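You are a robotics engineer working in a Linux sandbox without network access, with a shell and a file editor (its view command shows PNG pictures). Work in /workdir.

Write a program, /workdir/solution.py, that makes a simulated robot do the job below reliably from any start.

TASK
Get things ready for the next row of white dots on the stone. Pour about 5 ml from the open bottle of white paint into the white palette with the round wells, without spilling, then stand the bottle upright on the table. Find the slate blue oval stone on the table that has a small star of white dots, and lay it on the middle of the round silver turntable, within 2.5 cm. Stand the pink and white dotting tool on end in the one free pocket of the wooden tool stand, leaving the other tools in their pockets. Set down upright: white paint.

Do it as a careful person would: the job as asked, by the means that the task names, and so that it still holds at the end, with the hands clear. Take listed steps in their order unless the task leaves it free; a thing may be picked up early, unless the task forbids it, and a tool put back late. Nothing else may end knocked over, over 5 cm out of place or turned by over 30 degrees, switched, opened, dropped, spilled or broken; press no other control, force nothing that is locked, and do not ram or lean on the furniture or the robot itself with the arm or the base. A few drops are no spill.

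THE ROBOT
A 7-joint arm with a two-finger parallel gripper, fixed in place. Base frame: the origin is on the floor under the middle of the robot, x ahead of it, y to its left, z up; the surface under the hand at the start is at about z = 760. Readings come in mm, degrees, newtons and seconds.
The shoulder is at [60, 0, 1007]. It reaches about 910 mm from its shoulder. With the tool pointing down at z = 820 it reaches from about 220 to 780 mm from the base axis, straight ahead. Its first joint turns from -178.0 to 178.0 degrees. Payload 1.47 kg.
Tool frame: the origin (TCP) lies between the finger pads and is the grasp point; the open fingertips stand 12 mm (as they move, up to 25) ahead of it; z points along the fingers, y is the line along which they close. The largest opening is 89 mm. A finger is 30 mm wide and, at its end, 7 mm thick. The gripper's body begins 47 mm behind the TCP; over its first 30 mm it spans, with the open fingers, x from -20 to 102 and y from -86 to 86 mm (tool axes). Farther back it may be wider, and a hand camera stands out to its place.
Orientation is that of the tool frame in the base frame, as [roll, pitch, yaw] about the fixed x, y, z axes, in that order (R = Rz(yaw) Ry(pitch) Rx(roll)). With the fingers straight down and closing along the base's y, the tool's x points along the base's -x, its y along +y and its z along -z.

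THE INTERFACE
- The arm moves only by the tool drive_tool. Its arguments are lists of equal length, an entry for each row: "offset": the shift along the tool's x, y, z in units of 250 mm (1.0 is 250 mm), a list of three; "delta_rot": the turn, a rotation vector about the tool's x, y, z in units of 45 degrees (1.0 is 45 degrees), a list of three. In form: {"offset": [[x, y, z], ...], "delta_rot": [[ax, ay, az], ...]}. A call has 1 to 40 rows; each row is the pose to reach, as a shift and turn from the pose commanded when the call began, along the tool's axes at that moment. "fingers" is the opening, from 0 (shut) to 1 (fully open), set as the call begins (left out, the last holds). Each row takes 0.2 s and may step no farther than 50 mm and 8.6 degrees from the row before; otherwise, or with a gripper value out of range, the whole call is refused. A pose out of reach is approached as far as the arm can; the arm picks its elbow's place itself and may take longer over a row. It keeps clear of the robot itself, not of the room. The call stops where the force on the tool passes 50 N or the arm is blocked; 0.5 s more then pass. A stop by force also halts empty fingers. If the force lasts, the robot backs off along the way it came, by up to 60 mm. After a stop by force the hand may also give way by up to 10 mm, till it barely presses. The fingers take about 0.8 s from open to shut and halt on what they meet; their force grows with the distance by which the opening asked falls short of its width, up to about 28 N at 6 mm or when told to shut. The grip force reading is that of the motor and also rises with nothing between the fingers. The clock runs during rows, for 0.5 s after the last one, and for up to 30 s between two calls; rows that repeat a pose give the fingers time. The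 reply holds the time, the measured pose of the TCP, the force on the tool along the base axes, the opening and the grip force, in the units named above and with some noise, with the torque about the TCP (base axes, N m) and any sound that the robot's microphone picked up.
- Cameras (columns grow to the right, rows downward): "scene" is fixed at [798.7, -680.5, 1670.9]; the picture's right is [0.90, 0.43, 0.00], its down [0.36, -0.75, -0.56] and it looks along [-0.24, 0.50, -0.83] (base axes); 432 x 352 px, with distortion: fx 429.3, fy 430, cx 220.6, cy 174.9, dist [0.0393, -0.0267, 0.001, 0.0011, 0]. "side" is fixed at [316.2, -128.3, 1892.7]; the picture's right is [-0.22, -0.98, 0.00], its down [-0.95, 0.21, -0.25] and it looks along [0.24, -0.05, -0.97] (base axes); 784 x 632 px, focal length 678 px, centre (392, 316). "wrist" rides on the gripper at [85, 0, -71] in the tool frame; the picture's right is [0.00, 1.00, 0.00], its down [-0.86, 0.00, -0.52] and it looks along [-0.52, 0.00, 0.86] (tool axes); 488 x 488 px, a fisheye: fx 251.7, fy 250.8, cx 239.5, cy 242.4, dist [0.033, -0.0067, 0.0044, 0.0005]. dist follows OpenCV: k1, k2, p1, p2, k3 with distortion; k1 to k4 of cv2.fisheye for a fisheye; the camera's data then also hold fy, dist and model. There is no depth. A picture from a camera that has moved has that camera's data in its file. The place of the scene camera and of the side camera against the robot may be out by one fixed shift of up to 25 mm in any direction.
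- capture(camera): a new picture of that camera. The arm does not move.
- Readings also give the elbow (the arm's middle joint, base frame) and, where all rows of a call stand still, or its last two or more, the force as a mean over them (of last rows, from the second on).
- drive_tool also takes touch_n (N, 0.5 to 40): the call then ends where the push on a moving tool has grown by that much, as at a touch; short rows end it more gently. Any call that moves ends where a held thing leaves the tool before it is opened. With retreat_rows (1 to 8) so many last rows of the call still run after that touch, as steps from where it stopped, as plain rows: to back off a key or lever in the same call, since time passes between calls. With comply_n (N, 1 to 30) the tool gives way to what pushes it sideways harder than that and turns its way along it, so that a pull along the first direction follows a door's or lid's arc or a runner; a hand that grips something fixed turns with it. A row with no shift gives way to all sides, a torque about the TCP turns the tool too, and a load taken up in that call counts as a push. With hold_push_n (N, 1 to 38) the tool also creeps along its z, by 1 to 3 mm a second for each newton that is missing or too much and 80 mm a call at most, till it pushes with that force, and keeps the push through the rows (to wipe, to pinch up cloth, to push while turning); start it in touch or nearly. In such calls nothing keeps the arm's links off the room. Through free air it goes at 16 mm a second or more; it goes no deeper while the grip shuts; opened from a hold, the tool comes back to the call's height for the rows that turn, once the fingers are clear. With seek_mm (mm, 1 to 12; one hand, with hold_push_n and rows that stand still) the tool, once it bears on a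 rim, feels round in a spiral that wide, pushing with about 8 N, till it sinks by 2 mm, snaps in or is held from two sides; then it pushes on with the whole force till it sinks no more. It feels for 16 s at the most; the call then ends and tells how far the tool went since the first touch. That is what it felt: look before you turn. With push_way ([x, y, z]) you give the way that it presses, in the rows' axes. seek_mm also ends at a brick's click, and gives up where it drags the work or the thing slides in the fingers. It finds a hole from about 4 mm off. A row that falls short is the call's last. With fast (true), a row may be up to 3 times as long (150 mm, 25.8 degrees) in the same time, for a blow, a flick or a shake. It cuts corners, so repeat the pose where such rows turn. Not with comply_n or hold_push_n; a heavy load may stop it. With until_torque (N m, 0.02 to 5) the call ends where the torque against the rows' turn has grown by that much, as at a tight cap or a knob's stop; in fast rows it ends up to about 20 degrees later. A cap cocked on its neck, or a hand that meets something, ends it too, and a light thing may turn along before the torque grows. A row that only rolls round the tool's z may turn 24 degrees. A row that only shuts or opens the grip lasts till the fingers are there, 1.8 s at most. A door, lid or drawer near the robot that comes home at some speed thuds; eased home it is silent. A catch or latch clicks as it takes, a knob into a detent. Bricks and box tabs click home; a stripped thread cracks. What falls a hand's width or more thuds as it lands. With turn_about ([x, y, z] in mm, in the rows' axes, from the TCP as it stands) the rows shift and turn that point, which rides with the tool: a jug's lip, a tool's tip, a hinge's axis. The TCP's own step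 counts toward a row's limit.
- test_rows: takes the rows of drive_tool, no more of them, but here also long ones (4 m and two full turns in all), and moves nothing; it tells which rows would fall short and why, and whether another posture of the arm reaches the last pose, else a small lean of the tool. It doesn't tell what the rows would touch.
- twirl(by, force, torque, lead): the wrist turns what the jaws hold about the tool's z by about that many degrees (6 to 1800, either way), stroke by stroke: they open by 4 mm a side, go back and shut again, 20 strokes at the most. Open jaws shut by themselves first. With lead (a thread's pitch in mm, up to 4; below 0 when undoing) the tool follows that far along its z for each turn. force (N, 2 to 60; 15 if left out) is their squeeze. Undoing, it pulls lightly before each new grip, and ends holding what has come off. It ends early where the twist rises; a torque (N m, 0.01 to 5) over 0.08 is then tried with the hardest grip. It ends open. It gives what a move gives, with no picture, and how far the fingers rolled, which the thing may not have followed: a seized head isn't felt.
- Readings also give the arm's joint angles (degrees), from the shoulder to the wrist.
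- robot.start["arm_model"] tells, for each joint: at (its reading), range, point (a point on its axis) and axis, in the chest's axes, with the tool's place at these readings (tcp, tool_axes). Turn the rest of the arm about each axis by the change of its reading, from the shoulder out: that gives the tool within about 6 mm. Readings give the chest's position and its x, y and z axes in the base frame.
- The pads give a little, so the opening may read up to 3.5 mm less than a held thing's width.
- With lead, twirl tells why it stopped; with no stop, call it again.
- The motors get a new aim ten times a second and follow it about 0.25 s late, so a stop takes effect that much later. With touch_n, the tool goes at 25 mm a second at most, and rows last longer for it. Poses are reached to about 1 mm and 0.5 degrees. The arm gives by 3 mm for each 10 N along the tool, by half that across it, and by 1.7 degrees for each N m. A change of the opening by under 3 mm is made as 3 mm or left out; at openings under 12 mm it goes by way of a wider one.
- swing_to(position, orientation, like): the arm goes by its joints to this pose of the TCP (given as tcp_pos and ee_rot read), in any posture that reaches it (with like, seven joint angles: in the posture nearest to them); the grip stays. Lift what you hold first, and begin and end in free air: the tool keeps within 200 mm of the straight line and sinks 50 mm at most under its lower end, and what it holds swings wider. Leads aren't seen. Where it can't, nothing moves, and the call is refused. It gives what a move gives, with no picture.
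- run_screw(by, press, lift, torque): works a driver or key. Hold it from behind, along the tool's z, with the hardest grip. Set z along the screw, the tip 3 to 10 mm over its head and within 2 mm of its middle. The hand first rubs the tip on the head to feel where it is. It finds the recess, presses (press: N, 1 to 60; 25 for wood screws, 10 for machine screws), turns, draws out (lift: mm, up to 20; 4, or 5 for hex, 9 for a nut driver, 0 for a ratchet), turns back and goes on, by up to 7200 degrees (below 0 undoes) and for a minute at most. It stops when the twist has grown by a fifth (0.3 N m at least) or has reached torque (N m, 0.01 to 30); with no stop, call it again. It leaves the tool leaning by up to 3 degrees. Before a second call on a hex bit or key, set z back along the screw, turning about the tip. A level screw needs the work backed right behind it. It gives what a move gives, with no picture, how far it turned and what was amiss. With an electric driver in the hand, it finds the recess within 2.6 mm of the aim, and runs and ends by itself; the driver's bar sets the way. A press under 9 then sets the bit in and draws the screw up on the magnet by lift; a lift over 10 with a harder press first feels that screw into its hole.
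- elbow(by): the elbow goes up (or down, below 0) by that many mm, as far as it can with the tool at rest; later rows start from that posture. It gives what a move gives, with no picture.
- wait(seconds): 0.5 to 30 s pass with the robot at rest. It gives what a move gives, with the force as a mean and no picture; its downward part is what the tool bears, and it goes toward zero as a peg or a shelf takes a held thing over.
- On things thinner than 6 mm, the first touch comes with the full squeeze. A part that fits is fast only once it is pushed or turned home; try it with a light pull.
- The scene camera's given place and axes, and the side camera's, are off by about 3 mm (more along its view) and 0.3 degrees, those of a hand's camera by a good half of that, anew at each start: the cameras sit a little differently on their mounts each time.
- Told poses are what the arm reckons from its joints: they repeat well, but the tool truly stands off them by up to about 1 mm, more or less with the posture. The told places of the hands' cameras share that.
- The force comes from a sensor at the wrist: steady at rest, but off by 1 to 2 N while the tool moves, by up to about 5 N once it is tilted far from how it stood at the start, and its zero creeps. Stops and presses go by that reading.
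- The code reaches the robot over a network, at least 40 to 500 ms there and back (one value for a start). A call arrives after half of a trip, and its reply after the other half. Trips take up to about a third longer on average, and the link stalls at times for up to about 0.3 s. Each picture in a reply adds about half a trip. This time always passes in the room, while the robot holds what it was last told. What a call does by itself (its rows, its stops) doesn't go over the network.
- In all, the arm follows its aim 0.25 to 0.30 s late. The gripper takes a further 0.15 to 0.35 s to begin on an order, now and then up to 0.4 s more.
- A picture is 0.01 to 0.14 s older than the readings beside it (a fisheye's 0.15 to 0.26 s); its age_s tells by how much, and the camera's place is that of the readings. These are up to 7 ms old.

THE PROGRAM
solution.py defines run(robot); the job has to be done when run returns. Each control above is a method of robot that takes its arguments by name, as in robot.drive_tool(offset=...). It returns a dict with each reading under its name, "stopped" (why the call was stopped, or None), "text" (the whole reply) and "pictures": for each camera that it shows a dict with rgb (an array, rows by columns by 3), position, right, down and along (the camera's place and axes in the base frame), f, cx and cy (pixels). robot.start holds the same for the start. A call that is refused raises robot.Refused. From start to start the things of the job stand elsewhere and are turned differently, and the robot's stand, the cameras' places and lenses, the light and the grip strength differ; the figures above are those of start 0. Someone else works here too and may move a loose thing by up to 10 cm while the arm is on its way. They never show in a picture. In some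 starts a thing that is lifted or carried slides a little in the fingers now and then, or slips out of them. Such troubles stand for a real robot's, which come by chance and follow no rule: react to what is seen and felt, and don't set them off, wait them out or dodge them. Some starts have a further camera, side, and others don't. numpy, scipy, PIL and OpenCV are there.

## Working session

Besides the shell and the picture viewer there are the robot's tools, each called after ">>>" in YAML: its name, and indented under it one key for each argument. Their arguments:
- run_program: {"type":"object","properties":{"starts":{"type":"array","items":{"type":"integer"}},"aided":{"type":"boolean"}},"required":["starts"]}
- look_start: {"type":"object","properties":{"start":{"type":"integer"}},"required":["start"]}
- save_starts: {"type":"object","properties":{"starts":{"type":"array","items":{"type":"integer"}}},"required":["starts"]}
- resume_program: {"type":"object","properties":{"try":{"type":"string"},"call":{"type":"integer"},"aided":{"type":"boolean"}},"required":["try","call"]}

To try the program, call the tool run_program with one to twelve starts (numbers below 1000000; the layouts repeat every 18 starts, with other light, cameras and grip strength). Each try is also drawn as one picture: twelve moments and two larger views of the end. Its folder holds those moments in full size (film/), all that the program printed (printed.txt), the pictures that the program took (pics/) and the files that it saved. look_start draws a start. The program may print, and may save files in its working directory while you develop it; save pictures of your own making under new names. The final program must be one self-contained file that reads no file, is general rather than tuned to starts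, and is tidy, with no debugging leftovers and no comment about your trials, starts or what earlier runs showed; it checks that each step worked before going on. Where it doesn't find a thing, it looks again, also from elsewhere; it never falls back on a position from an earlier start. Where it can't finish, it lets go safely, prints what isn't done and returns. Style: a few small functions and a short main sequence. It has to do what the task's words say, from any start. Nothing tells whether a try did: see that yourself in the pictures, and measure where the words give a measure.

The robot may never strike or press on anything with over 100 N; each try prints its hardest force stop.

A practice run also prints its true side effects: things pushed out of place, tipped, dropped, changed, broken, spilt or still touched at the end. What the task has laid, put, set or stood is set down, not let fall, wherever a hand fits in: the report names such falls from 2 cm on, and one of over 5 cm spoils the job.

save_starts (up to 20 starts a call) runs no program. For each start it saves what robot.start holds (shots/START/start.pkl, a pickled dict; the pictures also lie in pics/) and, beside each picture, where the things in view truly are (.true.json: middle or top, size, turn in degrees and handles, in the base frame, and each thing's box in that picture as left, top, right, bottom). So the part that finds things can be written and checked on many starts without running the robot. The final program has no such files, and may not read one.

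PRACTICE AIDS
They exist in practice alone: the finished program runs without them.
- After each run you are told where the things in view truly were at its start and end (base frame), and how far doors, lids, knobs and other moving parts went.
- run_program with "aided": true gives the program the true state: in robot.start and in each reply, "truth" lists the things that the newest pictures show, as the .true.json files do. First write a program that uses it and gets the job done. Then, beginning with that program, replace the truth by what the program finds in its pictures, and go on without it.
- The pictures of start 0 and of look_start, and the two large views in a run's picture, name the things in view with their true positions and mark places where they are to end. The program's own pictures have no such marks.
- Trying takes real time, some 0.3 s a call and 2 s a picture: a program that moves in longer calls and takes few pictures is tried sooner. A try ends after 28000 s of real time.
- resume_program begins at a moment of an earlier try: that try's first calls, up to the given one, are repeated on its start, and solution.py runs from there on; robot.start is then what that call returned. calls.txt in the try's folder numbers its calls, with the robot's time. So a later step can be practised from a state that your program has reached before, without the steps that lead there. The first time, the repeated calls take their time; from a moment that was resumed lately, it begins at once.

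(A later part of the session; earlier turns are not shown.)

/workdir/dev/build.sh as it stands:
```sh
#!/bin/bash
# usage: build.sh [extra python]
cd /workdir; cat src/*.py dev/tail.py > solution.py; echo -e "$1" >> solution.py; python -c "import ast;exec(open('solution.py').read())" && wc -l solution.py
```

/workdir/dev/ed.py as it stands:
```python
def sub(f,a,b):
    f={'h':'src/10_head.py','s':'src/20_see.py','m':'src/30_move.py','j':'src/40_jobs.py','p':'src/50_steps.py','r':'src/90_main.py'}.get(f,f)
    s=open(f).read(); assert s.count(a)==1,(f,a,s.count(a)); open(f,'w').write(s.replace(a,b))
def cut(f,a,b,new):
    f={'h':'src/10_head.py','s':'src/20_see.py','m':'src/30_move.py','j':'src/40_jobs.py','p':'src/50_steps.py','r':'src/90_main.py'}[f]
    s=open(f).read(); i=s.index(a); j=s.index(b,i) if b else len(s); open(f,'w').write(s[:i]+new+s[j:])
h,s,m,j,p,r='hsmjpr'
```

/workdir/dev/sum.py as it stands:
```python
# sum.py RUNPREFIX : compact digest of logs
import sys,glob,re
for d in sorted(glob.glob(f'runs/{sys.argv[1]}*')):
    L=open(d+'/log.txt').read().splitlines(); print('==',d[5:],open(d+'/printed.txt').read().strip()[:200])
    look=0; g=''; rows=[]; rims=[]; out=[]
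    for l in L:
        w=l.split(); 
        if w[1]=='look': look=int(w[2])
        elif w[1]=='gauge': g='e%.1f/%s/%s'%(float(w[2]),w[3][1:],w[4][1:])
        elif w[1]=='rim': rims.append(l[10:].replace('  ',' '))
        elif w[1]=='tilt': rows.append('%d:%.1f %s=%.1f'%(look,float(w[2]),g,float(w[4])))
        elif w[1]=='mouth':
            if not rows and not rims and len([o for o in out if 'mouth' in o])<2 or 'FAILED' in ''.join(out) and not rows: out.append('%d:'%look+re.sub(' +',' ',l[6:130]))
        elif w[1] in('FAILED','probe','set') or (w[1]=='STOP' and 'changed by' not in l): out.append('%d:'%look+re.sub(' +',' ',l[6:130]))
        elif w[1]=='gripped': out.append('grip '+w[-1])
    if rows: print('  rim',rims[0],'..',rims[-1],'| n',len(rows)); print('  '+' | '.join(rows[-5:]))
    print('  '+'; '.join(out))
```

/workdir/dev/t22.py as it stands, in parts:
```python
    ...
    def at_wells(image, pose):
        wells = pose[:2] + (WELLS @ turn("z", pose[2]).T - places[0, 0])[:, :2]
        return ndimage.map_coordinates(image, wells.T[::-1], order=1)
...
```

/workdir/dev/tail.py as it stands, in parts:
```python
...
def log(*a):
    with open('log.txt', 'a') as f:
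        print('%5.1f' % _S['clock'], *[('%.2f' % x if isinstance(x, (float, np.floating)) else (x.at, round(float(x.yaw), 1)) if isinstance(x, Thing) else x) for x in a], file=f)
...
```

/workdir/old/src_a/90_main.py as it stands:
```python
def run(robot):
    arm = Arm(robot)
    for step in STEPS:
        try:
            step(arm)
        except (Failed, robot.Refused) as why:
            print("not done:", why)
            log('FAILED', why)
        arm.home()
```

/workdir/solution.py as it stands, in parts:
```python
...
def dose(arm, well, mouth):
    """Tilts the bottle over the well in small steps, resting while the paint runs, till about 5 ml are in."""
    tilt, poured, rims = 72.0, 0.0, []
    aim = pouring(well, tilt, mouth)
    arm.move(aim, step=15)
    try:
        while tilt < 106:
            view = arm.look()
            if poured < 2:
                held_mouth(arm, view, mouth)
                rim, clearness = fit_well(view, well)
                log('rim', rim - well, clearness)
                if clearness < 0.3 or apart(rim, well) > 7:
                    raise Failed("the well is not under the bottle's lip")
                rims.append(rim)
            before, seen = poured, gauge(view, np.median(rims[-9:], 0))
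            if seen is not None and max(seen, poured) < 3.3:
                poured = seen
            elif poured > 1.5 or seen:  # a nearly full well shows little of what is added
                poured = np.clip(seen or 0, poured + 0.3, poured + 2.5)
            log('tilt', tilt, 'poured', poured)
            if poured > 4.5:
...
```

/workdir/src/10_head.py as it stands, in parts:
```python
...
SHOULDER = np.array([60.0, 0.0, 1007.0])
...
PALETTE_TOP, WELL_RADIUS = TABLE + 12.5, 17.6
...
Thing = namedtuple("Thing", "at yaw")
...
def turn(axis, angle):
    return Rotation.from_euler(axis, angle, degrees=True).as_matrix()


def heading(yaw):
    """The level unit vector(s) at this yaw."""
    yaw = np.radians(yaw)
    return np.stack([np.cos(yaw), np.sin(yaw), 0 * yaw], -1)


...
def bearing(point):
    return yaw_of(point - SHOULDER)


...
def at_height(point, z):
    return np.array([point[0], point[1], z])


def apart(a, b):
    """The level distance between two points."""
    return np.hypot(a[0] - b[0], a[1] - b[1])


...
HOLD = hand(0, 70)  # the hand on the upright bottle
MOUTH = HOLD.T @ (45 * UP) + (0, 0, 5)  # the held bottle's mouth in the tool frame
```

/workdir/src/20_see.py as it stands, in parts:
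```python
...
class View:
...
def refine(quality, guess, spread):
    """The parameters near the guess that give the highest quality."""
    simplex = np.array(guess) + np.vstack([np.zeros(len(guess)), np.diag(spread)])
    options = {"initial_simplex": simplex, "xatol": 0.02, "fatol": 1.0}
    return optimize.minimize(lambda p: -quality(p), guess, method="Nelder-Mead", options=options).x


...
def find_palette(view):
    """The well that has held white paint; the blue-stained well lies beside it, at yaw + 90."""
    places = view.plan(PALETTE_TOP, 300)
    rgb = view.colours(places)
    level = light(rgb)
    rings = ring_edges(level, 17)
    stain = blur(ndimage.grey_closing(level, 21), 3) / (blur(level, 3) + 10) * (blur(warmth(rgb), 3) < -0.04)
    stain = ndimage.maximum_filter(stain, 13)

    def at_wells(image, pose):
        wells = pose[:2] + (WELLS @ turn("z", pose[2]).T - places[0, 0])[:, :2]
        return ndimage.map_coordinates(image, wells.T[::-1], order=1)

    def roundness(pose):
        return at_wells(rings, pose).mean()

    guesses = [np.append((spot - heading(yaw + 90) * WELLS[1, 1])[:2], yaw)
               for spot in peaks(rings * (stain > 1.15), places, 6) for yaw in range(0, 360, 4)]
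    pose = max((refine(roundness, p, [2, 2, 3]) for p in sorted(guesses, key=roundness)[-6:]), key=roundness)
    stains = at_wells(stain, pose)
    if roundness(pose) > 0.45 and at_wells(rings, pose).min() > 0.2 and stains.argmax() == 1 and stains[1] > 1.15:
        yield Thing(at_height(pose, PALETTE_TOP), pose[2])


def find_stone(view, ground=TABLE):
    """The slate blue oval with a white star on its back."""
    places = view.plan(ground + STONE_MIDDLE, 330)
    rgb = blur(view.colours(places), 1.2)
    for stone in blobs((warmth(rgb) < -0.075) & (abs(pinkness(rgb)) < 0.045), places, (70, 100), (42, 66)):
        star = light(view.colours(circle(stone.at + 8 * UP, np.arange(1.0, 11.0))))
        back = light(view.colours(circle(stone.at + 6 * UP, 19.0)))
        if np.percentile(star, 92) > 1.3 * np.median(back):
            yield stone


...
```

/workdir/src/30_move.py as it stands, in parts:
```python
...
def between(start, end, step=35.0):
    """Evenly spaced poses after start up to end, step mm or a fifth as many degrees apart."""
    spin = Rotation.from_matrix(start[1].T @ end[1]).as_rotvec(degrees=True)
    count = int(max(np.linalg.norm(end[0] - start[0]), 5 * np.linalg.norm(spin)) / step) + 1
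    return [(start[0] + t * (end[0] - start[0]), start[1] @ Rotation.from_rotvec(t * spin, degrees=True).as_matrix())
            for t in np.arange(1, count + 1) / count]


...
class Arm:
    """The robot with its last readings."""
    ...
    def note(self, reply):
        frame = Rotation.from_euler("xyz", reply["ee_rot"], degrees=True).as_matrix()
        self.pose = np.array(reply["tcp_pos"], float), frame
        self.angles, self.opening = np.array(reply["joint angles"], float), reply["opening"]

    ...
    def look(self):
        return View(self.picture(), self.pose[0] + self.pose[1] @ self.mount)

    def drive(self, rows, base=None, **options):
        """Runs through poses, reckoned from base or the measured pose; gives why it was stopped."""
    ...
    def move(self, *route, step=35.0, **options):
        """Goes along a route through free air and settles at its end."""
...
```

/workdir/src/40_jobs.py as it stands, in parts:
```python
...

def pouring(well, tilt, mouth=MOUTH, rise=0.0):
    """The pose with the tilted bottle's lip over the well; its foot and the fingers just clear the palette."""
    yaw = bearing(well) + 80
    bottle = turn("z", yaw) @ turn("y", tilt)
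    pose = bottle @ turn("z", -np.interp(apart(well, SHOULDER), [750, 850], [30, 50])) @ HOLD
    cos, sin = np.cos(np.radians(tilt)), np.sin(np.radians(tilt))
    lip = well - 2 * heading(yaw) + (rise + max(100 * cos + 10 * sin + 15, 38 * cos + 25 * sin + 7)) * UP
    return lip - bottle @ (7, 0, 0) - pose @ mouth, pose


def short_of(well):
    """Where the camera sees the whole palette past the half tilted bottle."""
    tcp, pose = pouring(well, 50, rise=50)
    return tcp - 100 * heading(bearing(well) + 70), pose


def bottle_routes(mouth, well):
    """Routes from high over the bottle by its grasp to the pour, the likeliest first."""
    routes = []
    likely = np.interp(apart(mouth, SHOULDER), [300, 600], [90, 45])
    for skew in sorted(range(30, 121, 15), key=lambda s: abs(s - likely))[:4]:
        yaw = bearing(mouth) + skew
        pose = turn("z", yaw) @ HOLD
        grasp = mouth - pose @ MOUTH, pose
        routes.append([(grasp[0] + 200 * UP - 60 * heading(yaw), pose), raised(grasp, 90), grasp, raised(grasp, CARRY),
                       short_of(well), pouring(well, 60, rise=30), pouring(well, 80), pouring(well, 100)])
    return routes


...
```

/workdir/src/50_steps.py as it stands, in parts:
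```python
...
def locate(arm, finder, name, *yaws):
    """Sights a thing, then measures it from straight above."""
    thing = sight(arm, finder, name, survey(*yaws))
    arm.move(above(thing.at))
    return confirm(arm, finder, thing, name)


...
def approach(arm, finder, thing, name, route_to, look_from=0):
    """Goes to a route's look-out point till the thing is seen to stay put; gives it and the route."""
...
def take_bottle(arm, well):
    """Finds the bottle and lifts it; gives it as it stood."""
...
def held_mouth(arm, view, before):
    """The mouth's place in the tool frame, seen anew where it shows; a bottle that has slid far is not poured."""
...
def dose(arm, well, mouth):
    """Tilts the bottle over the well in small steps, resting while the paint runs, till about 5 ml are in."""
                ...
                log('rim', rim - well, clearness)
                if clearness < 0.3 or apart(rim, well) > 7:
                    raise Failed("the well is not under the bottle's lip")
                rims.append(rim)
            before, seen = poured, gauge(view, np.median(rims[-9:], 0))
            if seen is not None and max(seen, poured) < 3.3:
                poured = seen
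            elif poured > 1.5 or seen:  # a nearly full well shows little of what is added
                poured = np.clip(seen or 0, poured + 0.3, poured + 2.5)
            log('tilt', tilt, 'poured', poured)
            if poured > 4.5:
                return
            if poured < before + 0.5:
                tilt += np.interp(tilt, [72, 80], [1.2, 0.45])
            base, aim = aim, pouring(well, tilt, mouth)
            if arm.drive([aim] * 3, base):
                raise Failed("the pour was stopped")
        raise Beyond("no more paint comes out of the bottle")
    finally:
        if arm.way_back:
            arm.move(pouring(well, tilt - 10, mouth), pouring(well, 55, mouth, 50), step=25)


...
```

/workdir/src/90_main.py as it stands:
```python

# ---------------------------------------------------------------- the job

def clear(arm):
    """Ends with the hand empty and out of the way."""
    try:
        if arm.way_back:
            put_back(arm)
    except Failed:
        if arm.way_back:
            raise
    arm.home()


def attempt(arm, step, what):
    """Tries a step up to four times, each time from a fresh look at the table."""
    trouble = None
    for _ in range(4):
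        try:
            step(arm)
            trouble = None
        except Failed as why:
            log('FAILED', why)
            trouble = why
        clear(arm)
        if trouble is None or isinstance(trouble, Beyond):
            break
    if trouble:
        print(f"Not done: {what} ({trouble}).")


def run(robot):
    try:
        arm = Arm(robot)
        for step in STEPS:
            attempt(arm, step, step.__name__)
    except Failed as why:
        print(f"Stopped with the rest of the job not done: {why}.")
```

```bash
cd /workdir && cat > /tmp/e.py <<'E'
exec(open('dev/ed.py').read())
cut(s,'''    pose = max((refine(roundness''','''def find_stone''','''    for guess in sorted(guesses, key=roundness, reverse=True)[:8]:
        pose = refine(roundness, guess, [2, 2, 3])
        stains = at_wells(stain, pose)
        if roundness(pose) > 0.45 and at_wells(rings, pose).min() > 0.2 and stains[1] >= max(*stains, 1.15):
            yield Thing(at_height(pose, PALETTE_TOP), pose[2])
            return


''')
sub(m,'def pouring(well, tilt, mouth=MOUTH, rise=0.0):','def pouring(well, tilt, mouth=MOUTH, rise=0.0, roll=0.0):')
sub(m,'''turn("z", -np.interp(apart(well, SHOULDER), [750, 850], [30, 50])) @ HOLD''','''turn("z", -roll - np.interp(apart(well, SHOULDER), [750, 850], [30, 50])) @ HOLD''')
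sub(m,'''pouring(well, 80), pouring(well, 100)])''','''pouring(well, 80, roll=ROCK), pouring(well, 100)])''')
sub(h,'''HOVER = ''','''ROCK = 12.0  # the bottle is rolled this far and back at each step of the pour, lest the paint hang and then gush
HOVER = ''')
sub(p,'''                poured = np.clip(seen or 0, poured + 0.3, poured + 2.5)''','''                poured = np.clip(seen or poured + 0.6, poured + 0.3, poured + 2.5)''')
sub(p,'''if poured < before + 0.5:''','''if poured < before + 1.2:''')
sub(p,'''            base, aim = aim, pouring(well, tilt, mouth)
            if arm.drive([aim] * 3, base):
''','''            base, aim = aim, pouring(well, tilt, mouth)
            if arm.drive([pouring(well, tilt, mouth, roll=ROCK * part) for part in (0.5, 1, 1, 0.5, 0, 0, 0)], base):
''')
E
python /tmp/e.py; python dev/t21.py | grep -c NONE
cat > dev/x8.py <<'E'
def run(robot):
    """practice only: pour (or not), then empty the bottle on the table"""
    arm = Arm(robot)
    well = locate(arm, find_palette, "palette", 10, 35, -15)
    bottle = take_bottle(arm, well.at)
    mouth = held_mouth(arm, arm.look(), MOUTH)
    well, _ = approach(arm, find_palette, well, "palette", lambda thing: [short_of(thing.at)])
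    arm.move(pouring(well.at, 55, mouth, 40), step=25)
    if DOSE:
        dose(arm, well.at, held_mouth(arm, arm.look(), mouth))
        arm.move(short_of(well.at)); arm.look()
    spot = well.at - 150 * heading(bearing(well.at) + 70)
    arm.drive(between(arm.pose, pouring(spot, 55, rise=90)))
    log(arm.drive(between(arm.pose, pouring(spot, 125, rise=90), 15)))
    for k in range(3):
        arm.drive([pouring(spot, 125, rise=90, roll=x) for x in (6, 12, 12, 6, 0)]); arm.note(robot.wait(seconds=5))
    arm.look()
E
dev/build.sh "$(cat dev/x8.py)\nDOSE=True"
```

```text
0
915 solution.pyTraceback (most recent call last):
  File "/tmp/e.py", line 11, in <module>
    sub(m,'def pouring(well, tilt, mouth=MOUTH, rise=0.0):','def pouring(well, tilt, mouth=MOUTH, rise=0.0, roll=0.0):')
    ~~~^^^^^^^^^^^^^^^^^^^^^^^^^^^^^^^^^^^^^^^^^^^^^^^^^^^^^^^^^^^^^^^^^^^^^^^^^^^^^^^^^^^^^^^^^^^^^^^^^^^^^^^^^^^^^^^^^
  File "<string>", line 3, in sub
AssertionError: ('src/30_move.py', 'def pouring(well, tilt, mouth=MOUTH, rise=0.0):', 0)
```

>>> run_program:
  starts: [1008,1010,1013,1023,1025,1012]

```text
start 1008: the program crashed; ended at 111 s after 94 calls; force stops 0; side effects: paint white tipped; spilled 24 ml or g; paint white is still touched; something was spilt; picture: runs/037_start1008/film.png
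truly, at the start (base frame, mm): white paint bottle middle [279.0, 112.0, 810.0], turned 57.0 degrees; paint palette middle [766.0, -8.0, 766.0], turned 37.0 degrees; craft table top [620.0, -150.0, 760.0], turned -90.0 degrees; slate blue oval stone middle [622.0, -18.0, 770.0], turned -87.0 degrees; turntable top top [580.0, -420.0, 793.0], turned -90.0 degrees; pink and white dotting tool middle [703.0, -206.0, 766.0], turned 4.0 degrees; free tool stand pocket top [862.0, -258.0, 768.0], turned -90.0 degrees; paint bottle cap middle [410.0, 100.0, 767.0], turned -90.0 degrees; blue paint pot middle [610.0, 100.0, 774.0], turned -90.0 degrees; small mixing cup middle [545.0, 195.0, 780.0], turned -90.0 degrees; pink pot lid middle [650.0, 185.0, 784.0], turned -90.0 degrees; paper towel middle [638.0, -138.0, 760.0], its own corners [[507.0, 10.0, 760.0], [489.0, -269.0, 760.0], [769.0, -287.0, 760.0], [786.0, -7.0, 760.0]], 100% lying open; paint bottle cap middle [750.0, 140.0, 856.0], turned -105.0 degrees; pink paint pot middle [650.0, 185.0, 773.0], turned -90.0 degrees; wooden stirring stick middle [603.0, 270.0, 761.0], turned -94.0 degrees; bare oval cement stone middle [550.0, 310.0, 769.0], turned -102.0 degrees
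truly, at the end (base frame, mm): white paint bottle middle [718.0, -173.0, 903.0], turned -21.0 degrees; paint palette middle [766.0, -8.0, 766.0], turned 37.0 degrees; craft table top [620.0, -150.0, 760.0], turned -90.0 degrees; slate blue oval stone middle [622.0, -18.0, 770.0], turned -87.0 degrees; turntable top top [580.0, -420.0, 793.0], turned -90.0 degrees; pink and white dotting tool middle [703.0, -206.0, 766.0], turned 4.0 degrees; free tool stand pocket top [862.0, -258.0, 768.0], turned -90.0 degrees; yellow and white dotting tool middle [864.0, -158.0, 836.0], turned -43.0 degrees; purple and white dotting tool middle [864.0, -192.0, 836.0], turned -43.0 degrees; teal and white dotting tool middle [864.0, -124.0, 836.0], turned -47.0 degrees; paper towel middle [638.0, -138.0, 760.0], its own corners [[507.0, 10.0, 760.0], [489.0, -269.0, 760.0], [769.0, -287.0, 760.0], [786.0, -7.0, 760.0]], 100% lying open; green and white dotting tool middle [864.0, -226.0, 836.0], turned -43.0 degrees; orange dotting rod middle [898.0, -156.0, 828.0], turned -90.0 degrees; yellow dotting rod middle [898.0, -190.0, 828.0], turned -90.0 degrees; red dotting rod middle [898.0, -122.0, 828.0], turned -90.0 degrees; wooden tool stand middle [880.0, -190.0, 786.0], turned -90.0 degrees
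truly, parts that move: dial turns from 0 (shut) to 355 (open) degrees: 0 at the start, 0 to 0 on the way, 0 at the end; left table drawer slides from 0 (shut) to 320 (open) mm: 0 at the start, 0 to 0 on the way, 0 at the end
Traceback (most recent call last):
  File "solution.py", line 913, in run
    arm.drive([pouring(spot, 125, rise=90, roll=x) for x in (6, 12, 12, 6, 0)]); arm.note(robot.wait(seconds=5))
               ~~~~~~~^^^^^^^^^^^^^^^^^^^^^^^^^^^^
TypeError: pouring() got an unexpected keyword argument 'roll'

start 1010: the program crashed; ended at 152 s after 102 calls; force stops 0; side effects: paint white tipped; spilled 19 ml or g; paint white is still touched; something was spilt; picture: runs/037_start1010/film.png
truly, at the start (base frame, mm): white paint bottle middle [261.0, 107.0, 810.0], turned 114.0 degrees; paint palette middle [711.0, 56.0, 767.0], turned -167.0 degrees; craft table top [620.0, -50.0, 760.0], turned -90.0 degrees; slate blue oval stone middle [511.0, -38.0, 770.0], turned -87.0 degrees; turntable top top [580.0, -320.0, 793.0], turned -90.0 degrees; pink and white dotting tool middle [703.0, -106.0, 766.0], turned 4.0 degrees; free tool stand pocket top [862.0, -158.0, 768.0], turned -90.0 degrees; turntable plate middle [580.0, -320.0, 788.0], turned to -0.0 degrees (shut 0.0, open 360.0); cotton swab middle [641.0, -235.0, 762.0], turned -100.0 degrees; cotton swab middle [663.0, -235.0, 762.0], turned -93.0 degrees; cotton swab middle [685.0, -235.0, 762.0], turned -86.0 degrees; paper towel middle [638.0, -38.0, 760.0], its own corners [[507.0, 111.0, 760.0], [489.0, -169.0, 760.0], [769.0, -187.0, 760.0], [787.0, 93.0, 760.0]], 100% lying open; black round stone middle [550.0, -480.0, 770.0], turned -82.0 degrees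; rinsing water cup middle [750.0, -285.0, 798.0], turned -90.0 degrees
truly, at the end (base frame, mm): white paint bottle middle [640.0, -130.0, 902.0], turned -47.0 degrees; paint palette middle [712.0, 56.0, 767.0], turned -167.0 degrees; craft table top [620.0, -50.0, 760.0], turned -90.0 degrees; slate blue oval stone middle [511.0, -38.0, 770.0], turned -87.0 degrees; turntable top top [580.0, -320.0, 793.0], turned -90.0 degrees; pink and white dotting tool middle [703.0, -106.0, 766.0], turned 5.0 degrees; free tool stand pocket top [862.0, -158.0, 768.0], turned -90.0 degrees; paper towel middle [638.0, -38.0, 760.0], its own corners [[507.0, 111.0, 760.0], [489.0, -169.0, 760.0], [769.0, -187.0, 760.0], [787.0, 93.0, 760.0]], 100% lying open; cotton swab middle [641.0, -235.0, 762.0], turned -100.0 degrees; cotton swab middle [663.0, -235.0, 762.0], turned -93.0 degrees; cotton swab middle [685.0, -235.0, 762.0], turned -86.0 degrees; rinsing water cup middle [750.0, -285.0, 798.0], turned -90.0 degrees; green and white dotting tool middle [864.0, -126.0, 836.0], turned -43.0 degrees; purple and white dotting tool middle [864.0, -92.0, 836.0], turned -43.0 degrees; turntable plate middle [580.0, -320.0, 788.0], turned to -0.0 degrees (shut 0.0, open 360.0); yellow and white dotting tool middle [864.0, -58.0, 836.0], turned -43.0 degrees
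truly, parts that move: turntable plate turns from 0 (shut) to 360 (open) degrees: -0 at the start, -0 to -0 on the way, -0 at the end; work lamp head turns from -40 (shut) to 40 (open) degrees: -0 at the start, -0 to -0 on the way, -0 at the end
Traceback (most recent call last):
  File "solution.py", line 913, in run
    arm.drive([pouring(spot, 125, rise=90, roll=x) for x in (6, 12, 12, 6, 0)]); arm.note(robot.wait(seconds=5))
               ~~~~~~~^^^^^^^^^^^^^^^^^^^^^^^^^^^^
TypeError: pouring() got an unexpected keyword argument 'roll'

start 1013: the program crashed; ended at 60 s after 40 calls; force stops 0; side effects: paint white tipped; paint white is still touched; picture: runs/037_start1013/film.png
truly, at the start (base frame, mm): white paint bottle middle [368.0, 210.0, 810.0], turned 5.0 degrees; paint palette middle [563.0, 359.0, 766.0], turned -176.0 degrees; craft table top [670.0, 200.0, 760.0], turned -90.0 degrees; slate blue oval stone middle [710.0, 342.0, 770.0], turned -87.0 degrees; turntable top top [630.0, -70.0, 793.0], turned -90.0 degrees; pink and white dotting tool middle [753.0, 144.0, 766.0], turned 4.0 degrees; free tool stand pocket top [912.0, 92.0, 768.0], turned -90.0 degrees; turntable plate middle [630.0, -70.0, 788.0], turned to -0.0 degrees (shut 0.0, open 360.0); painting turntable middle [630.0, -70.0, 770.0], turned -90.0 degrees; cotton swab middle [691.0, 15.0, 762.0], turned -100.0 degrees; cotton swab middle [713.0, 15.0, 762.0], turned -93.0 degrees; cotton swab middle [735.0, 15.0, 762.0], turned -86.0 degrees; paper towel middle [688.0, 212.0, 760.0], its own corners [[557.0, 360.0, 760.0], [540.0, 81.0, 760.0], [819.0, 63.0, 760.0], [837.0, 343.0, 760.0]], 100% lying open; rinsing water cup middle [800.0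, -35.0, 798.0], turned -90.0 degrees; black round stone middle [600.0, -230.0, 770.0], turned -82.0 degrees; right table drawer middle [469.0, -180.0, 659.0], slid to 0.0 (shut 0.0, open 320.0)
truly, at the end (base frame, mm): white paint bottle middle [563.0, 315.0, 878.0], turned -2.0 degrees; paint palette middle [563.0, 359.0, 766.0], turned -176.0 degrees; craft table top [670.0, 200.0, 760.0], turned -90.0 degrees; slate blue oval stone middle [710.0, 342.0, 770.0], turned -87.0 degrees; turntable top top [630.0, -70.0, 793.0], turned -90.0 degrees; pink and white dotting tool middle [753.0, 144.0, 766.0], turned 4.0 degrees; free tool stand pocket top [912.0, 92.0, 768.0], turned -90.0 degrees; blue paint pot middle [660.0, 450.0, 774.0], turned -90.0 degrees; paint bottle cap middle [460.0, 450.0, 767.0], turned -90.0 degrees; paper towel middle [688.0, 212.0, 760.0], its own corners [[557.0, 360.0, 760.0], [540.0, 81.0, 760.0], [819.0, 63.0, 760.0], [837.0, 343.0, 760.0]], 100% lying open; small mixing cup middle [595.0, 545.0, 780.0], turned -90.0 degrees; pink pot lid middle [700.0, 535.0, 784.0], turned -90.0 degrees; pink paint pot middle [700.0, 535.0, 773.0], turned -90.0 degrees; paint bottle cap middle [800.0, 490.0, 856.0], turned -105.0 degrees; blue paint bottle middle [800.0, 490.0, 810.0], turned -105.0 degrees; wooden stirring stick middle [653.0, 620.0, 761.0], turned -94.0 degrees
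truly, parts that move: turntable plate turns from 0 (shut) to 360 (open) degrees: -0 at the start, -0 to -0 on the way, -0 at the end; right table drawer slides from 0 (shut) to 320 (open) mm: 0 at the start, 0 to 0 on the way, 0 at the end
Traceback (most recent call last):
  File "solution.py", line 907, in run
    dose(arm, well.at, held_mouth(arm, arm.look(), mouth))
    ~~~~^^^^^^^^^^^^^^^^^^^^^^^^^^^^^^^^^^^^^^^^^^^^^^^^^^
  File "solution.py", line 723, in dose
    raise Failed("the well is not under the bottle's lip")
<run_path>.Failed: the well is not under the bottle's lip

start 1023: the program crashed; ended at 139 s after 123 calls; force stops 0; side effects: paint white tipped; spilled 19 ml or g; paint white is still touched; something was spilt; picture: runs/037_start1023/film.png
truly, at the start (base frame, mm): white paint bottle middle [432.0, 476.0, 810.0], turned -111.0 degrees; paint palette middle [777.0, 274.0, 767.0], turned -97.0 degrees; craft table top [620.0, 150.0, 760.0], turned -90.0 degrees; slate blue oval stone middle [571.0, 194.0, 770.0], turned -87.0 degrees; turntable top top [580.0, -120.0, 793.0], turned -90.0 degrees; pink and white dotting tool middle [703.0, 94.0, 766.0], turned 4.0 degrees; free tool stand pocket top [862.0, 42.0, 768.0], turned -90.0 degrees; paint bottle cap middle [410.0, 400.0, 767.0], turned -90.0 degrees; small mixing cup middle [545.0, 495.0, 780.0], turned -90.0 degrees; blue paint pot middle [610.0, 400.0, 774.0], turned -90.0 degrees; pink pot lid middle [650.0, 485.0, 784.0], turned -90.0 degrees; bare oval cement stone middle [550.0, 610.0, 769.0], turned -102.0 degrees; pink paint pot middle [650.0, 485.0, 773.0], turned -90.0 degrees; wooden stirring stick middle [603.0, 570.0, 761.0],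 turned -94.0 degrees; paint bottle cap middle [750.0, 440.0, 856.0], turned -105.0 degrees
truly, at the end (base frame, mm): white paint bottle middle [773.0, 66.0, 903.0], turned 149.0 degrees; paint palette middle [777.0, 274.0, 767.0], turned -97.0 degrees; craft table top [620.0, 150.0, 760.0], turned -90.0 degrees; slate blue oval stone middle [571.0, 194.0, 770.0], turned -87.0 degrees; turntable top top [580.0, -120.0, 793.0], turned -90.0 degrees; pink and white dotting tool middle [703.0, 95.0, 766.0], turned 4.0 degrees; free tool stand pocket top [862.0, 42.0, 768.0], turned -90.0 degrees; green and white dotting tool middle [864.0, 74.0, 836.0], turned -43.0 degrees; purple and white dotting tool middle [864.0, 108.0, 836.0], turned -43.0 degrees; yellow and white dotting tool middle [864.0, 142.0, 836.0], turned -43.0 degrees; green dotting rod middle [898.0, 76.0, 828.0], turned -90.0 degrees; blue dotting rod middle [898.0, 42.0, 828.0], turned -90.0 degrees; yellow dotting rod middle [898.0, 110.0, 828.0], turned -90.0 degrees; teal and white dotting tool middle [864.0, 176.0, 836.0], turned -47.0 degrees; orange dotting rod middle [898.0, 144.0, 828.0], turned -90.0 degrees; wooden tool stand middle [880.0, 110.0, 786.0], turned -90.0 degrees
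truly, parts that move: turntable plate turns from 0 (shut) to 360 (open) degrees: -0 at the start, -0 to -0 on the way, -0 at the end; work lamp head turns from -40 (shut) to 40 (open) degrees: -0 at the start, -0 to -0 on the way, -0 at the end
Traceback (most recent call last):
  File "solution.py", line 913, in run
    arm.drive([pouring(spot, 125, rise=90, roll=x) for x in (6, 12, 12, 6, 0)]); arm.note(robot.wait(seconds=5))
               ~~~~~~~^^^^^^^^^^^^^^^^^^^^^^^^^^^^
TypeError: pouring() got an unexpected keyword argument 'roll'

start 1025: the program crashed; ended at 111 s after 85 calls; force stops 0; side effects: paint white tipped; spilled 27 ml or g; paint white is still touched; something was spilt; picture: runs/037_start1025/film.png
truly, at the start (base frame, mm): white paint bottle middle [279.0, 410.0, 810.0], turned -54.0 degrees; paint palette middle [760.0, 172.0, 767.0], turned 161.0 degrees; craft table top [620.0, 100.0, 760.0], turned -90.0 degrees; slate blue oval stone middle [742.0, -11.0, 770.0], turned -87.0 degrees; turntable top top [580.0, -170.0, 793.0], turned -90.0 degrees; pink and white dotting tool middle [703.0, 44.0, 766.0], turned 4.0 degrees; free tool stand pocket top [862.0, -8.0, 768.0], turned -90.0 degrees; turntable plate middle [580.0, -170.0, 788.0], turned to -0.0 degrees (shut 0.0, open 360.0); black round stone middle [550.0, -330.0, 770.0], turned -82.0 degrees; teal oval stone middle [545.0, -430.0, 769.0], turned -10.0 degrees; cotton swab middle [641.0, -85.0, 762.0], turned -100.0 degrees; varnish brush middle [625.0, -400.0, 765.0], turned 91.0 degrees; cotton swab middle [663.0, -85.0, 762.0], turned -93.0 degrees; cotton swab middle [685.0, -85.0, 762.0], turned -86.0 degrees; rinsing water cup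 middle [750.0, -135.0, 798.0], turned -90.0 degrees
truly, at the end (base frame, mm): white paint bottle middle [721.0, -10.0, 903.0], turned 118.0 degrees; paint palette middle [760.0, 172.0, 767.0], turned 162.0 degrees; craft table top [620.0, 100.0, 760.0], turned -90.0 degrees; slate blue oval stone middle [742.0, -11.0, 770.0], turned -87.0 degrees; turntable top top [580.0, -170.0, 793.0], turned -90.0 degrees; pink and white dotting tool middle [702.0, 56.0, 766.0], turned 3.0 degrees; free tool stand pocket top [862.0, -8.0, 768.0], turned -90.0 degrees; green and white dotting tool middle [864.0, 24.0, 836.0], turned -43.0 degrees; cotton swab middle [685.0, -85.0, 762.0], turned -86.0 degrees; purple and white dotting tool middle [864.0, 58.0, 836.0], turned -43.0 degrees; cotton swab middle [663.0, -85.0, 762.0], turned -93.0 degrees; rinsing water cup middle [750.0, -135.0, 798.0], turned -90.0 degrees; cotton swab middle [641.0, -85.0, 762.0], turned -100.0 degrees; yellow and white dotting tool middle [864.0, 92.0, 836.0], turned -43.0 degrees; blue dotting rod middle [898.0, -8.0, 828.0], turned -90.0 degrees; green dotting rod middle [898.0, 26.0, 828.0], turned -90.0 degrees
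truly, parts that move: turntable plate turns from 0 (shut) to 360 (open) degrees: -0 at the start, -0 to -0 on the way, -0 at the end; work lamp head turns from -40 (shut) to 40 (open) degrees: -0 at the start, -0 to -0 on the way, -0 at the end
Traceback (most recent call last):
  File "solution.py", line 913, in run
    arm.drive([pouring(spot, 125, rise=90, roll=x) for x in (6, 12, 12, 6, 0)]); arm.note(robot.wait(seconds=5))
               ~~~~~~~^^^^^^^^^^^^^^^^^^^^^^^^^^^^
TypeError: pouring() got an unexpected keyword argument 'roll'

start 1012: the program crashed; ended at 142 s after 98 calls; force stops 0; side effects: paint white tipped; spilled 21 ml or g; paint white is still touched; something was spilt; picture: runs/037_start1012/film.png
truly, at the start (base frame, mm): white paint bottle middle [335.0, 228.0, 810.0], turned -78.0 degrees; paint palette middle [725.0, 61.0, 767.0], turned 84.0 degrees; craft table top [620.0, -50.0, 760.0], turned -90.0 degrees; slate blue oval stone middle [531.0, -38.0, 770.0], turned -87.0 degrees; turntable top top [580.0, -320.0, 793.0], turned -90.0 degrees; pink and white dotting tool middle [703.0, -106.0, 766.0], turned 4.0 degrees; free tool stand pocket top [862.0, -158.0, 768.0], turned -90.0 degrees; paint bottle cap middle [410.0, 200.0, 767.0], turned -90.0 degrees; paper towel middle [638.0, -38.0, 760.0], its own corners [[507.0, 110.0, 760.0], [489.0, -169.0, 760.0], [769.0, -187.0, 760.0], [787.0, 93.0, 760.0]], 100% lying open
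truly, at the end (base frame, mm): white paint bottle middle [684.0, -104.0, 902.0], turned 133.0 degrees; paint palette middle [725.0, 61.0, 767.0], turned 84.0 degrees; craft table top [620.0, -50.0, 760.0], turned -90.0 degrees; slate blue oval stone middle [531.0, -38.0, 770.0], turned -87.0 degrees; turntable top top [580.0, -320.0, 793.0], turned -90.0 degrees; pink and white dotting tool middle [703.0, -106.0, 766.0], turned 4.0 degrees; free tool stand pocket top [862.0, -158.0, 768.0], turned -90.0 degrees; paper towel middle [638.0, -38.0, 760.0], its own corners [[507.0, 110.0, 760.0], [489.0, -169.0, 760.0], [769.0, -187.0, 760.0], [787.0, 93.0, 760.0]], 100% lying open; purple and white dotting tool middle [864.0, -92.0, 836.0], turned -43.0 degrees; green and white dotting tool middle [864.0, -126.0, 836.0], turned -43.0 degrees; yellow and white dotting tool middle [864.0, -58.0, 836.0], turned -43.0 degrees; cotton swab middle [685.0, -235.0, 762.0], turned -86.0 degrees; cotton swab middle [663.0, -235.0, 762.0], turned -93.0 degrees; cotton swab middle [641.0, -235.0, 762.0], turned -100.0 degrees; teal and white dotting tool middle [864.0, -24.0, 836.0], turned -47.0 degrees; yellow dotting rod middle [898.0, -90.0, 828.0], turned -90.0 degrees
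truly, parts that move: work lamp head turns from -40 (shut) to 40 (open) degrees: -0 at the start, -0 to -0 on the way, -0 at the end
Traceback (most recent call last):
  File "solution.py", line 913, in run
    arm.drive([pouring(spot, 125, rise=90, roll=x) for x in (6, 12, 12, 6, 0)]); arm.note(robot.wait(seconds=5))
               ~~~~~~~^^^^^^^^^^^^^^^^^^^^^^^^^^^^
TypeError: pouring() got an unexpected keyword argument 'roll'
```

```bash
cd /workdir && grep -v gauge runs/037_start1013/log.txt | tail -22 | cut -c1-100; python - <<'E'
s=open('/tmp/e.py').read()
s=s[:s.index("cut(s,")]+s[s.index("sub(m,'def pouring"):].replace('sub(m,','sub(j,')
exec(s)
E
grep -n "roll" src/40_jobs.py src/50_steps.py | cut -c1-170; python dev/sum.py 037 | cut -c1-400 | grep -v "^Trace\|File\|grip"
```

```text
 46.5 mouth [-1.5  -0.53  1.15] 0.77
 46.5 rim [-0.64  2.01  0.  ] 0.54
 46.5 tilt 74.29 poured 0.00
 48.7 look 12 [ 54.  25. -23. 124. -20.   6. -52.] 32.80
 48.7 mouth [-1.74 -0.55  1.58] 0.72
 48.7 rim [-0.47  2.12  0.  ] 0.45
 48.7 tilt 75.27 poured 0.00
 50.8 look 13 [ 56.  26. -24. 123. -21.   7. -51.] 32.80
 50.8 mouth [-2.16 -0.69  2.41] 0.67
 50.8 rim [-0.24  1.94  0.  ] 0.46
 50.8 tilt 76.17 poured 0.00
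 52.8 look 14 [ 57.  26. -26. 123. -22.   7. -50.] 32.80
 52.8 mouth [-2.18 -0.7   2.21] 0.67
 52.8 rim [0.09 1.7  0.  ] 0.46
 52.8 tilt 76.98 poured 0.00
 54.9 look 15 [ 58.  26. -27. 123. -22.   7. -50.] 32.80
 54.9 mouth [-2.37 -0.71  2.75] 0.63
 54.9 rim [0.02 2.02 0.  ] 0.46
 54.9 tilt 77.71 poured 0.00
 57.1 look 16 [ 59.  26. -28. 123. -23.   7. -49.] 32.80
 57.1 mouth [-2.29 -0.59  2.71] 0.61
 57.1 rim [ 0.08 -0.76  0.  ] 0.26
src/40_jobs.py:3:def pouring(well, tilt, mouth=MOUTH, rise=0.0, roll=0.0):
src/40_jobs.py:7:    pose = bottle @ turn("z", -roll - np.interp(apart(well, SHOULDER), [750, 850], [30, 50])) @ HOLD
src/40_jobs.py:28:                       short_of(well), pouring(well, 60, rise=30), pouring(well, 80, roll=ROCK), pouring(well, 100)])
src/50_steps.py:132:            if arm.drive([pouring(well, tilt, mouth, roll=ROCK * part) for part in (0.5, 1, 1, 0.5, 0, 0, 0)], base):
== 037_start1008 Traceback (most recent call last):
    
  rim [1.14 1.14 0. ] 0.73 .. [1.23 0.9 0. ] 0.88 | n 34
  37:88.6 e11.3/.80/.89=2.5 | 38:88.6 e12.8/.94/.91=3.4 | 39:88.6 e13.2/.66/.83=3.7 | 40:89.0 e13.9/.73/.89=4.3 | 41:89.0 e14.7/.80/.95=5.1
== 037_start1010 Traceback (most recent call last):
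    
  rim [0.31 0.12 0. ] 0.89 .. [ 0.11 -0.32 0. ] 0.71 | n 38
  41:90.4 e8.0/.36/.49=0.0 | 42:90.8 e9.5/.92/.68=0.0 | 43:91.3 e12.0/.90/.91=2.9 | 44:91.3 e13.8/.93/.88=4.2 | 45:91.3 e14.2/.81/.91=4.6
== 037_start1012 Traceback (most recent call last):
    
  rim [0.75 0.9 0. ] 0.85 .. [0.68 1.17 0. ] 0.77 | n 36
  39:89.0 e12.7/.84/.84=3.3 | 40:89.0 e12.6/.90/.79=3.6 | 41:89.5 e13.1/.78/.91=3.9 | 42:89.9 e15.6/.59/.24=4.2 | 43:90.4 e20.1/.79/.06=6.2
== 037_start1013 Traceback (most recent call last):
    
  rim [-0.56 1.47 0. ] 0.52 .. [ 0.08 -0.76 0. ] 0.26 | n 7
  11:74.3 e9.8/.73/.38=0.0 | 12:75.3 e9.9/.71/.43=0.0 | 13:76.2 e9.8/.75/.37=0.0 | 14:77.0 e9.7/.76/.32=0.0 | 15:77.7 e9.6/.76/.32=0.0
== 037_start1023 Traceback (most recent call last):
    
  rim [0.12 0.62 0. ] 0.72 .. [-0.73 0.14 0. ] 0.97 | n 42
  52:92.2 e8.0/.41/.53=0.0 | 53:92.6 e9.0/.84/.62=0.0 | 54:93.1 e12.8/.69/.56=1.7 | 55:93.1 e15.3/.81/.97=4.2 | 56:93.1 e16.3/.50/.86=6.5
== 037_start1025 Traceback (most recent call last):
    
  rim [0.46 0.82 0. ] 0.86 .. [-0.12 0.95 0. ] 0.80 | n 30
  33:86.3 e13.0/.97/.79=3.5 | 34:86.3 e13.2/.93/.81=3.8 | 35:86.8 e13.3/.94/.80=4.1 | 36:87.2 e13.8/.94/.93=4.4 | 37:87.7 e14.6/.92/.96=5.0
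```

```bash
cd /workdir && cat > /tmp/e.py <<'E'
exec(open('dev/ed.py').read())
sub(p,'tilt, poured, rims = 72.0, 0.0, []','tilt, poured, rims, misses = 72.0, 0.0, [], 0')
sub(p,'''                if clearness < 0.3 or apart(rim, well) > 7:
''','''                misses = 0 if clearness > 0.3 and apart(rim, well) < 7 else misses + 1
                if misses > 1:
''')
E
python /tmp/e.py && sed -i 's/for k in range(3):/for k in range(2):/' dev/x8.py && dev/build.sh "$(cat dev/x8.py)\nDOSE=True" && sed -n '/^def dose/,/^def pour_paint/p' solution.py && python -m pyflakes solution.py 2>&1 | head
```

```text
917 solution.py
def dose(arm, well, mouth):
    """Tilts the bottle over the well in small steps, resting while the paint runs, till about 5 ml are in."""
    tilt, poured, rims, misses = 72.0, 0.0, [], 0
    aim = pouring(well, tilt, mouth)
    arm.move(aim, step=15)
    try:
        while tilt < 106:
            view = arm.look()
            if poured < 2:
                held_mouth(arm, view, mouth)
                rim, clearness = fit_well(view, well)
                log('rim', rim - well, clearness)
                misses = 0 if clearness > 0.3 and apart(rim, well) < 7 else misses + 1
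                if misses > 1:
                    raise Failed("the well is not under the bottle's lip")
                rims.append(rim)
            before, seen = poured, gauge(view, np.median(rims[-9:], 0))
            if seen is not None and max(seen, poured) < 3.3:
                poured = seen
            elif poured > 1.5 or seen:  # a nearly full well shows little of what is added
                poured = np.clip(seen or poured + 0.6, poured + 0.3, poured + 2.5)
            log('tilt', tilt, 'poured', poured)
            if poured > 4.5:
                return
            if poured < before + 1.2:
                tilt += np.interp(tilt, [72, 80], [1.2, 0.45])
            base, aim = aim, pouring(well, tilt, mouth)
            if arm.drive([pouring(well, tilt, mouth, roll=ROCK * part) for part in (0.5, 1, 1, 0.5, 0, 0, 0)], base):
                raise Failed("the pour was stopped")
        raise Beyond("no more paint comes out of the bottle")
    finally:
        if arm.way_back:
            arm.move(pouring(well, tilt - 10, mouth), pouring(well, 55, mouth, 50), step=25)


def pour_paint(arm):
python3.13: No module named pyflakes
```

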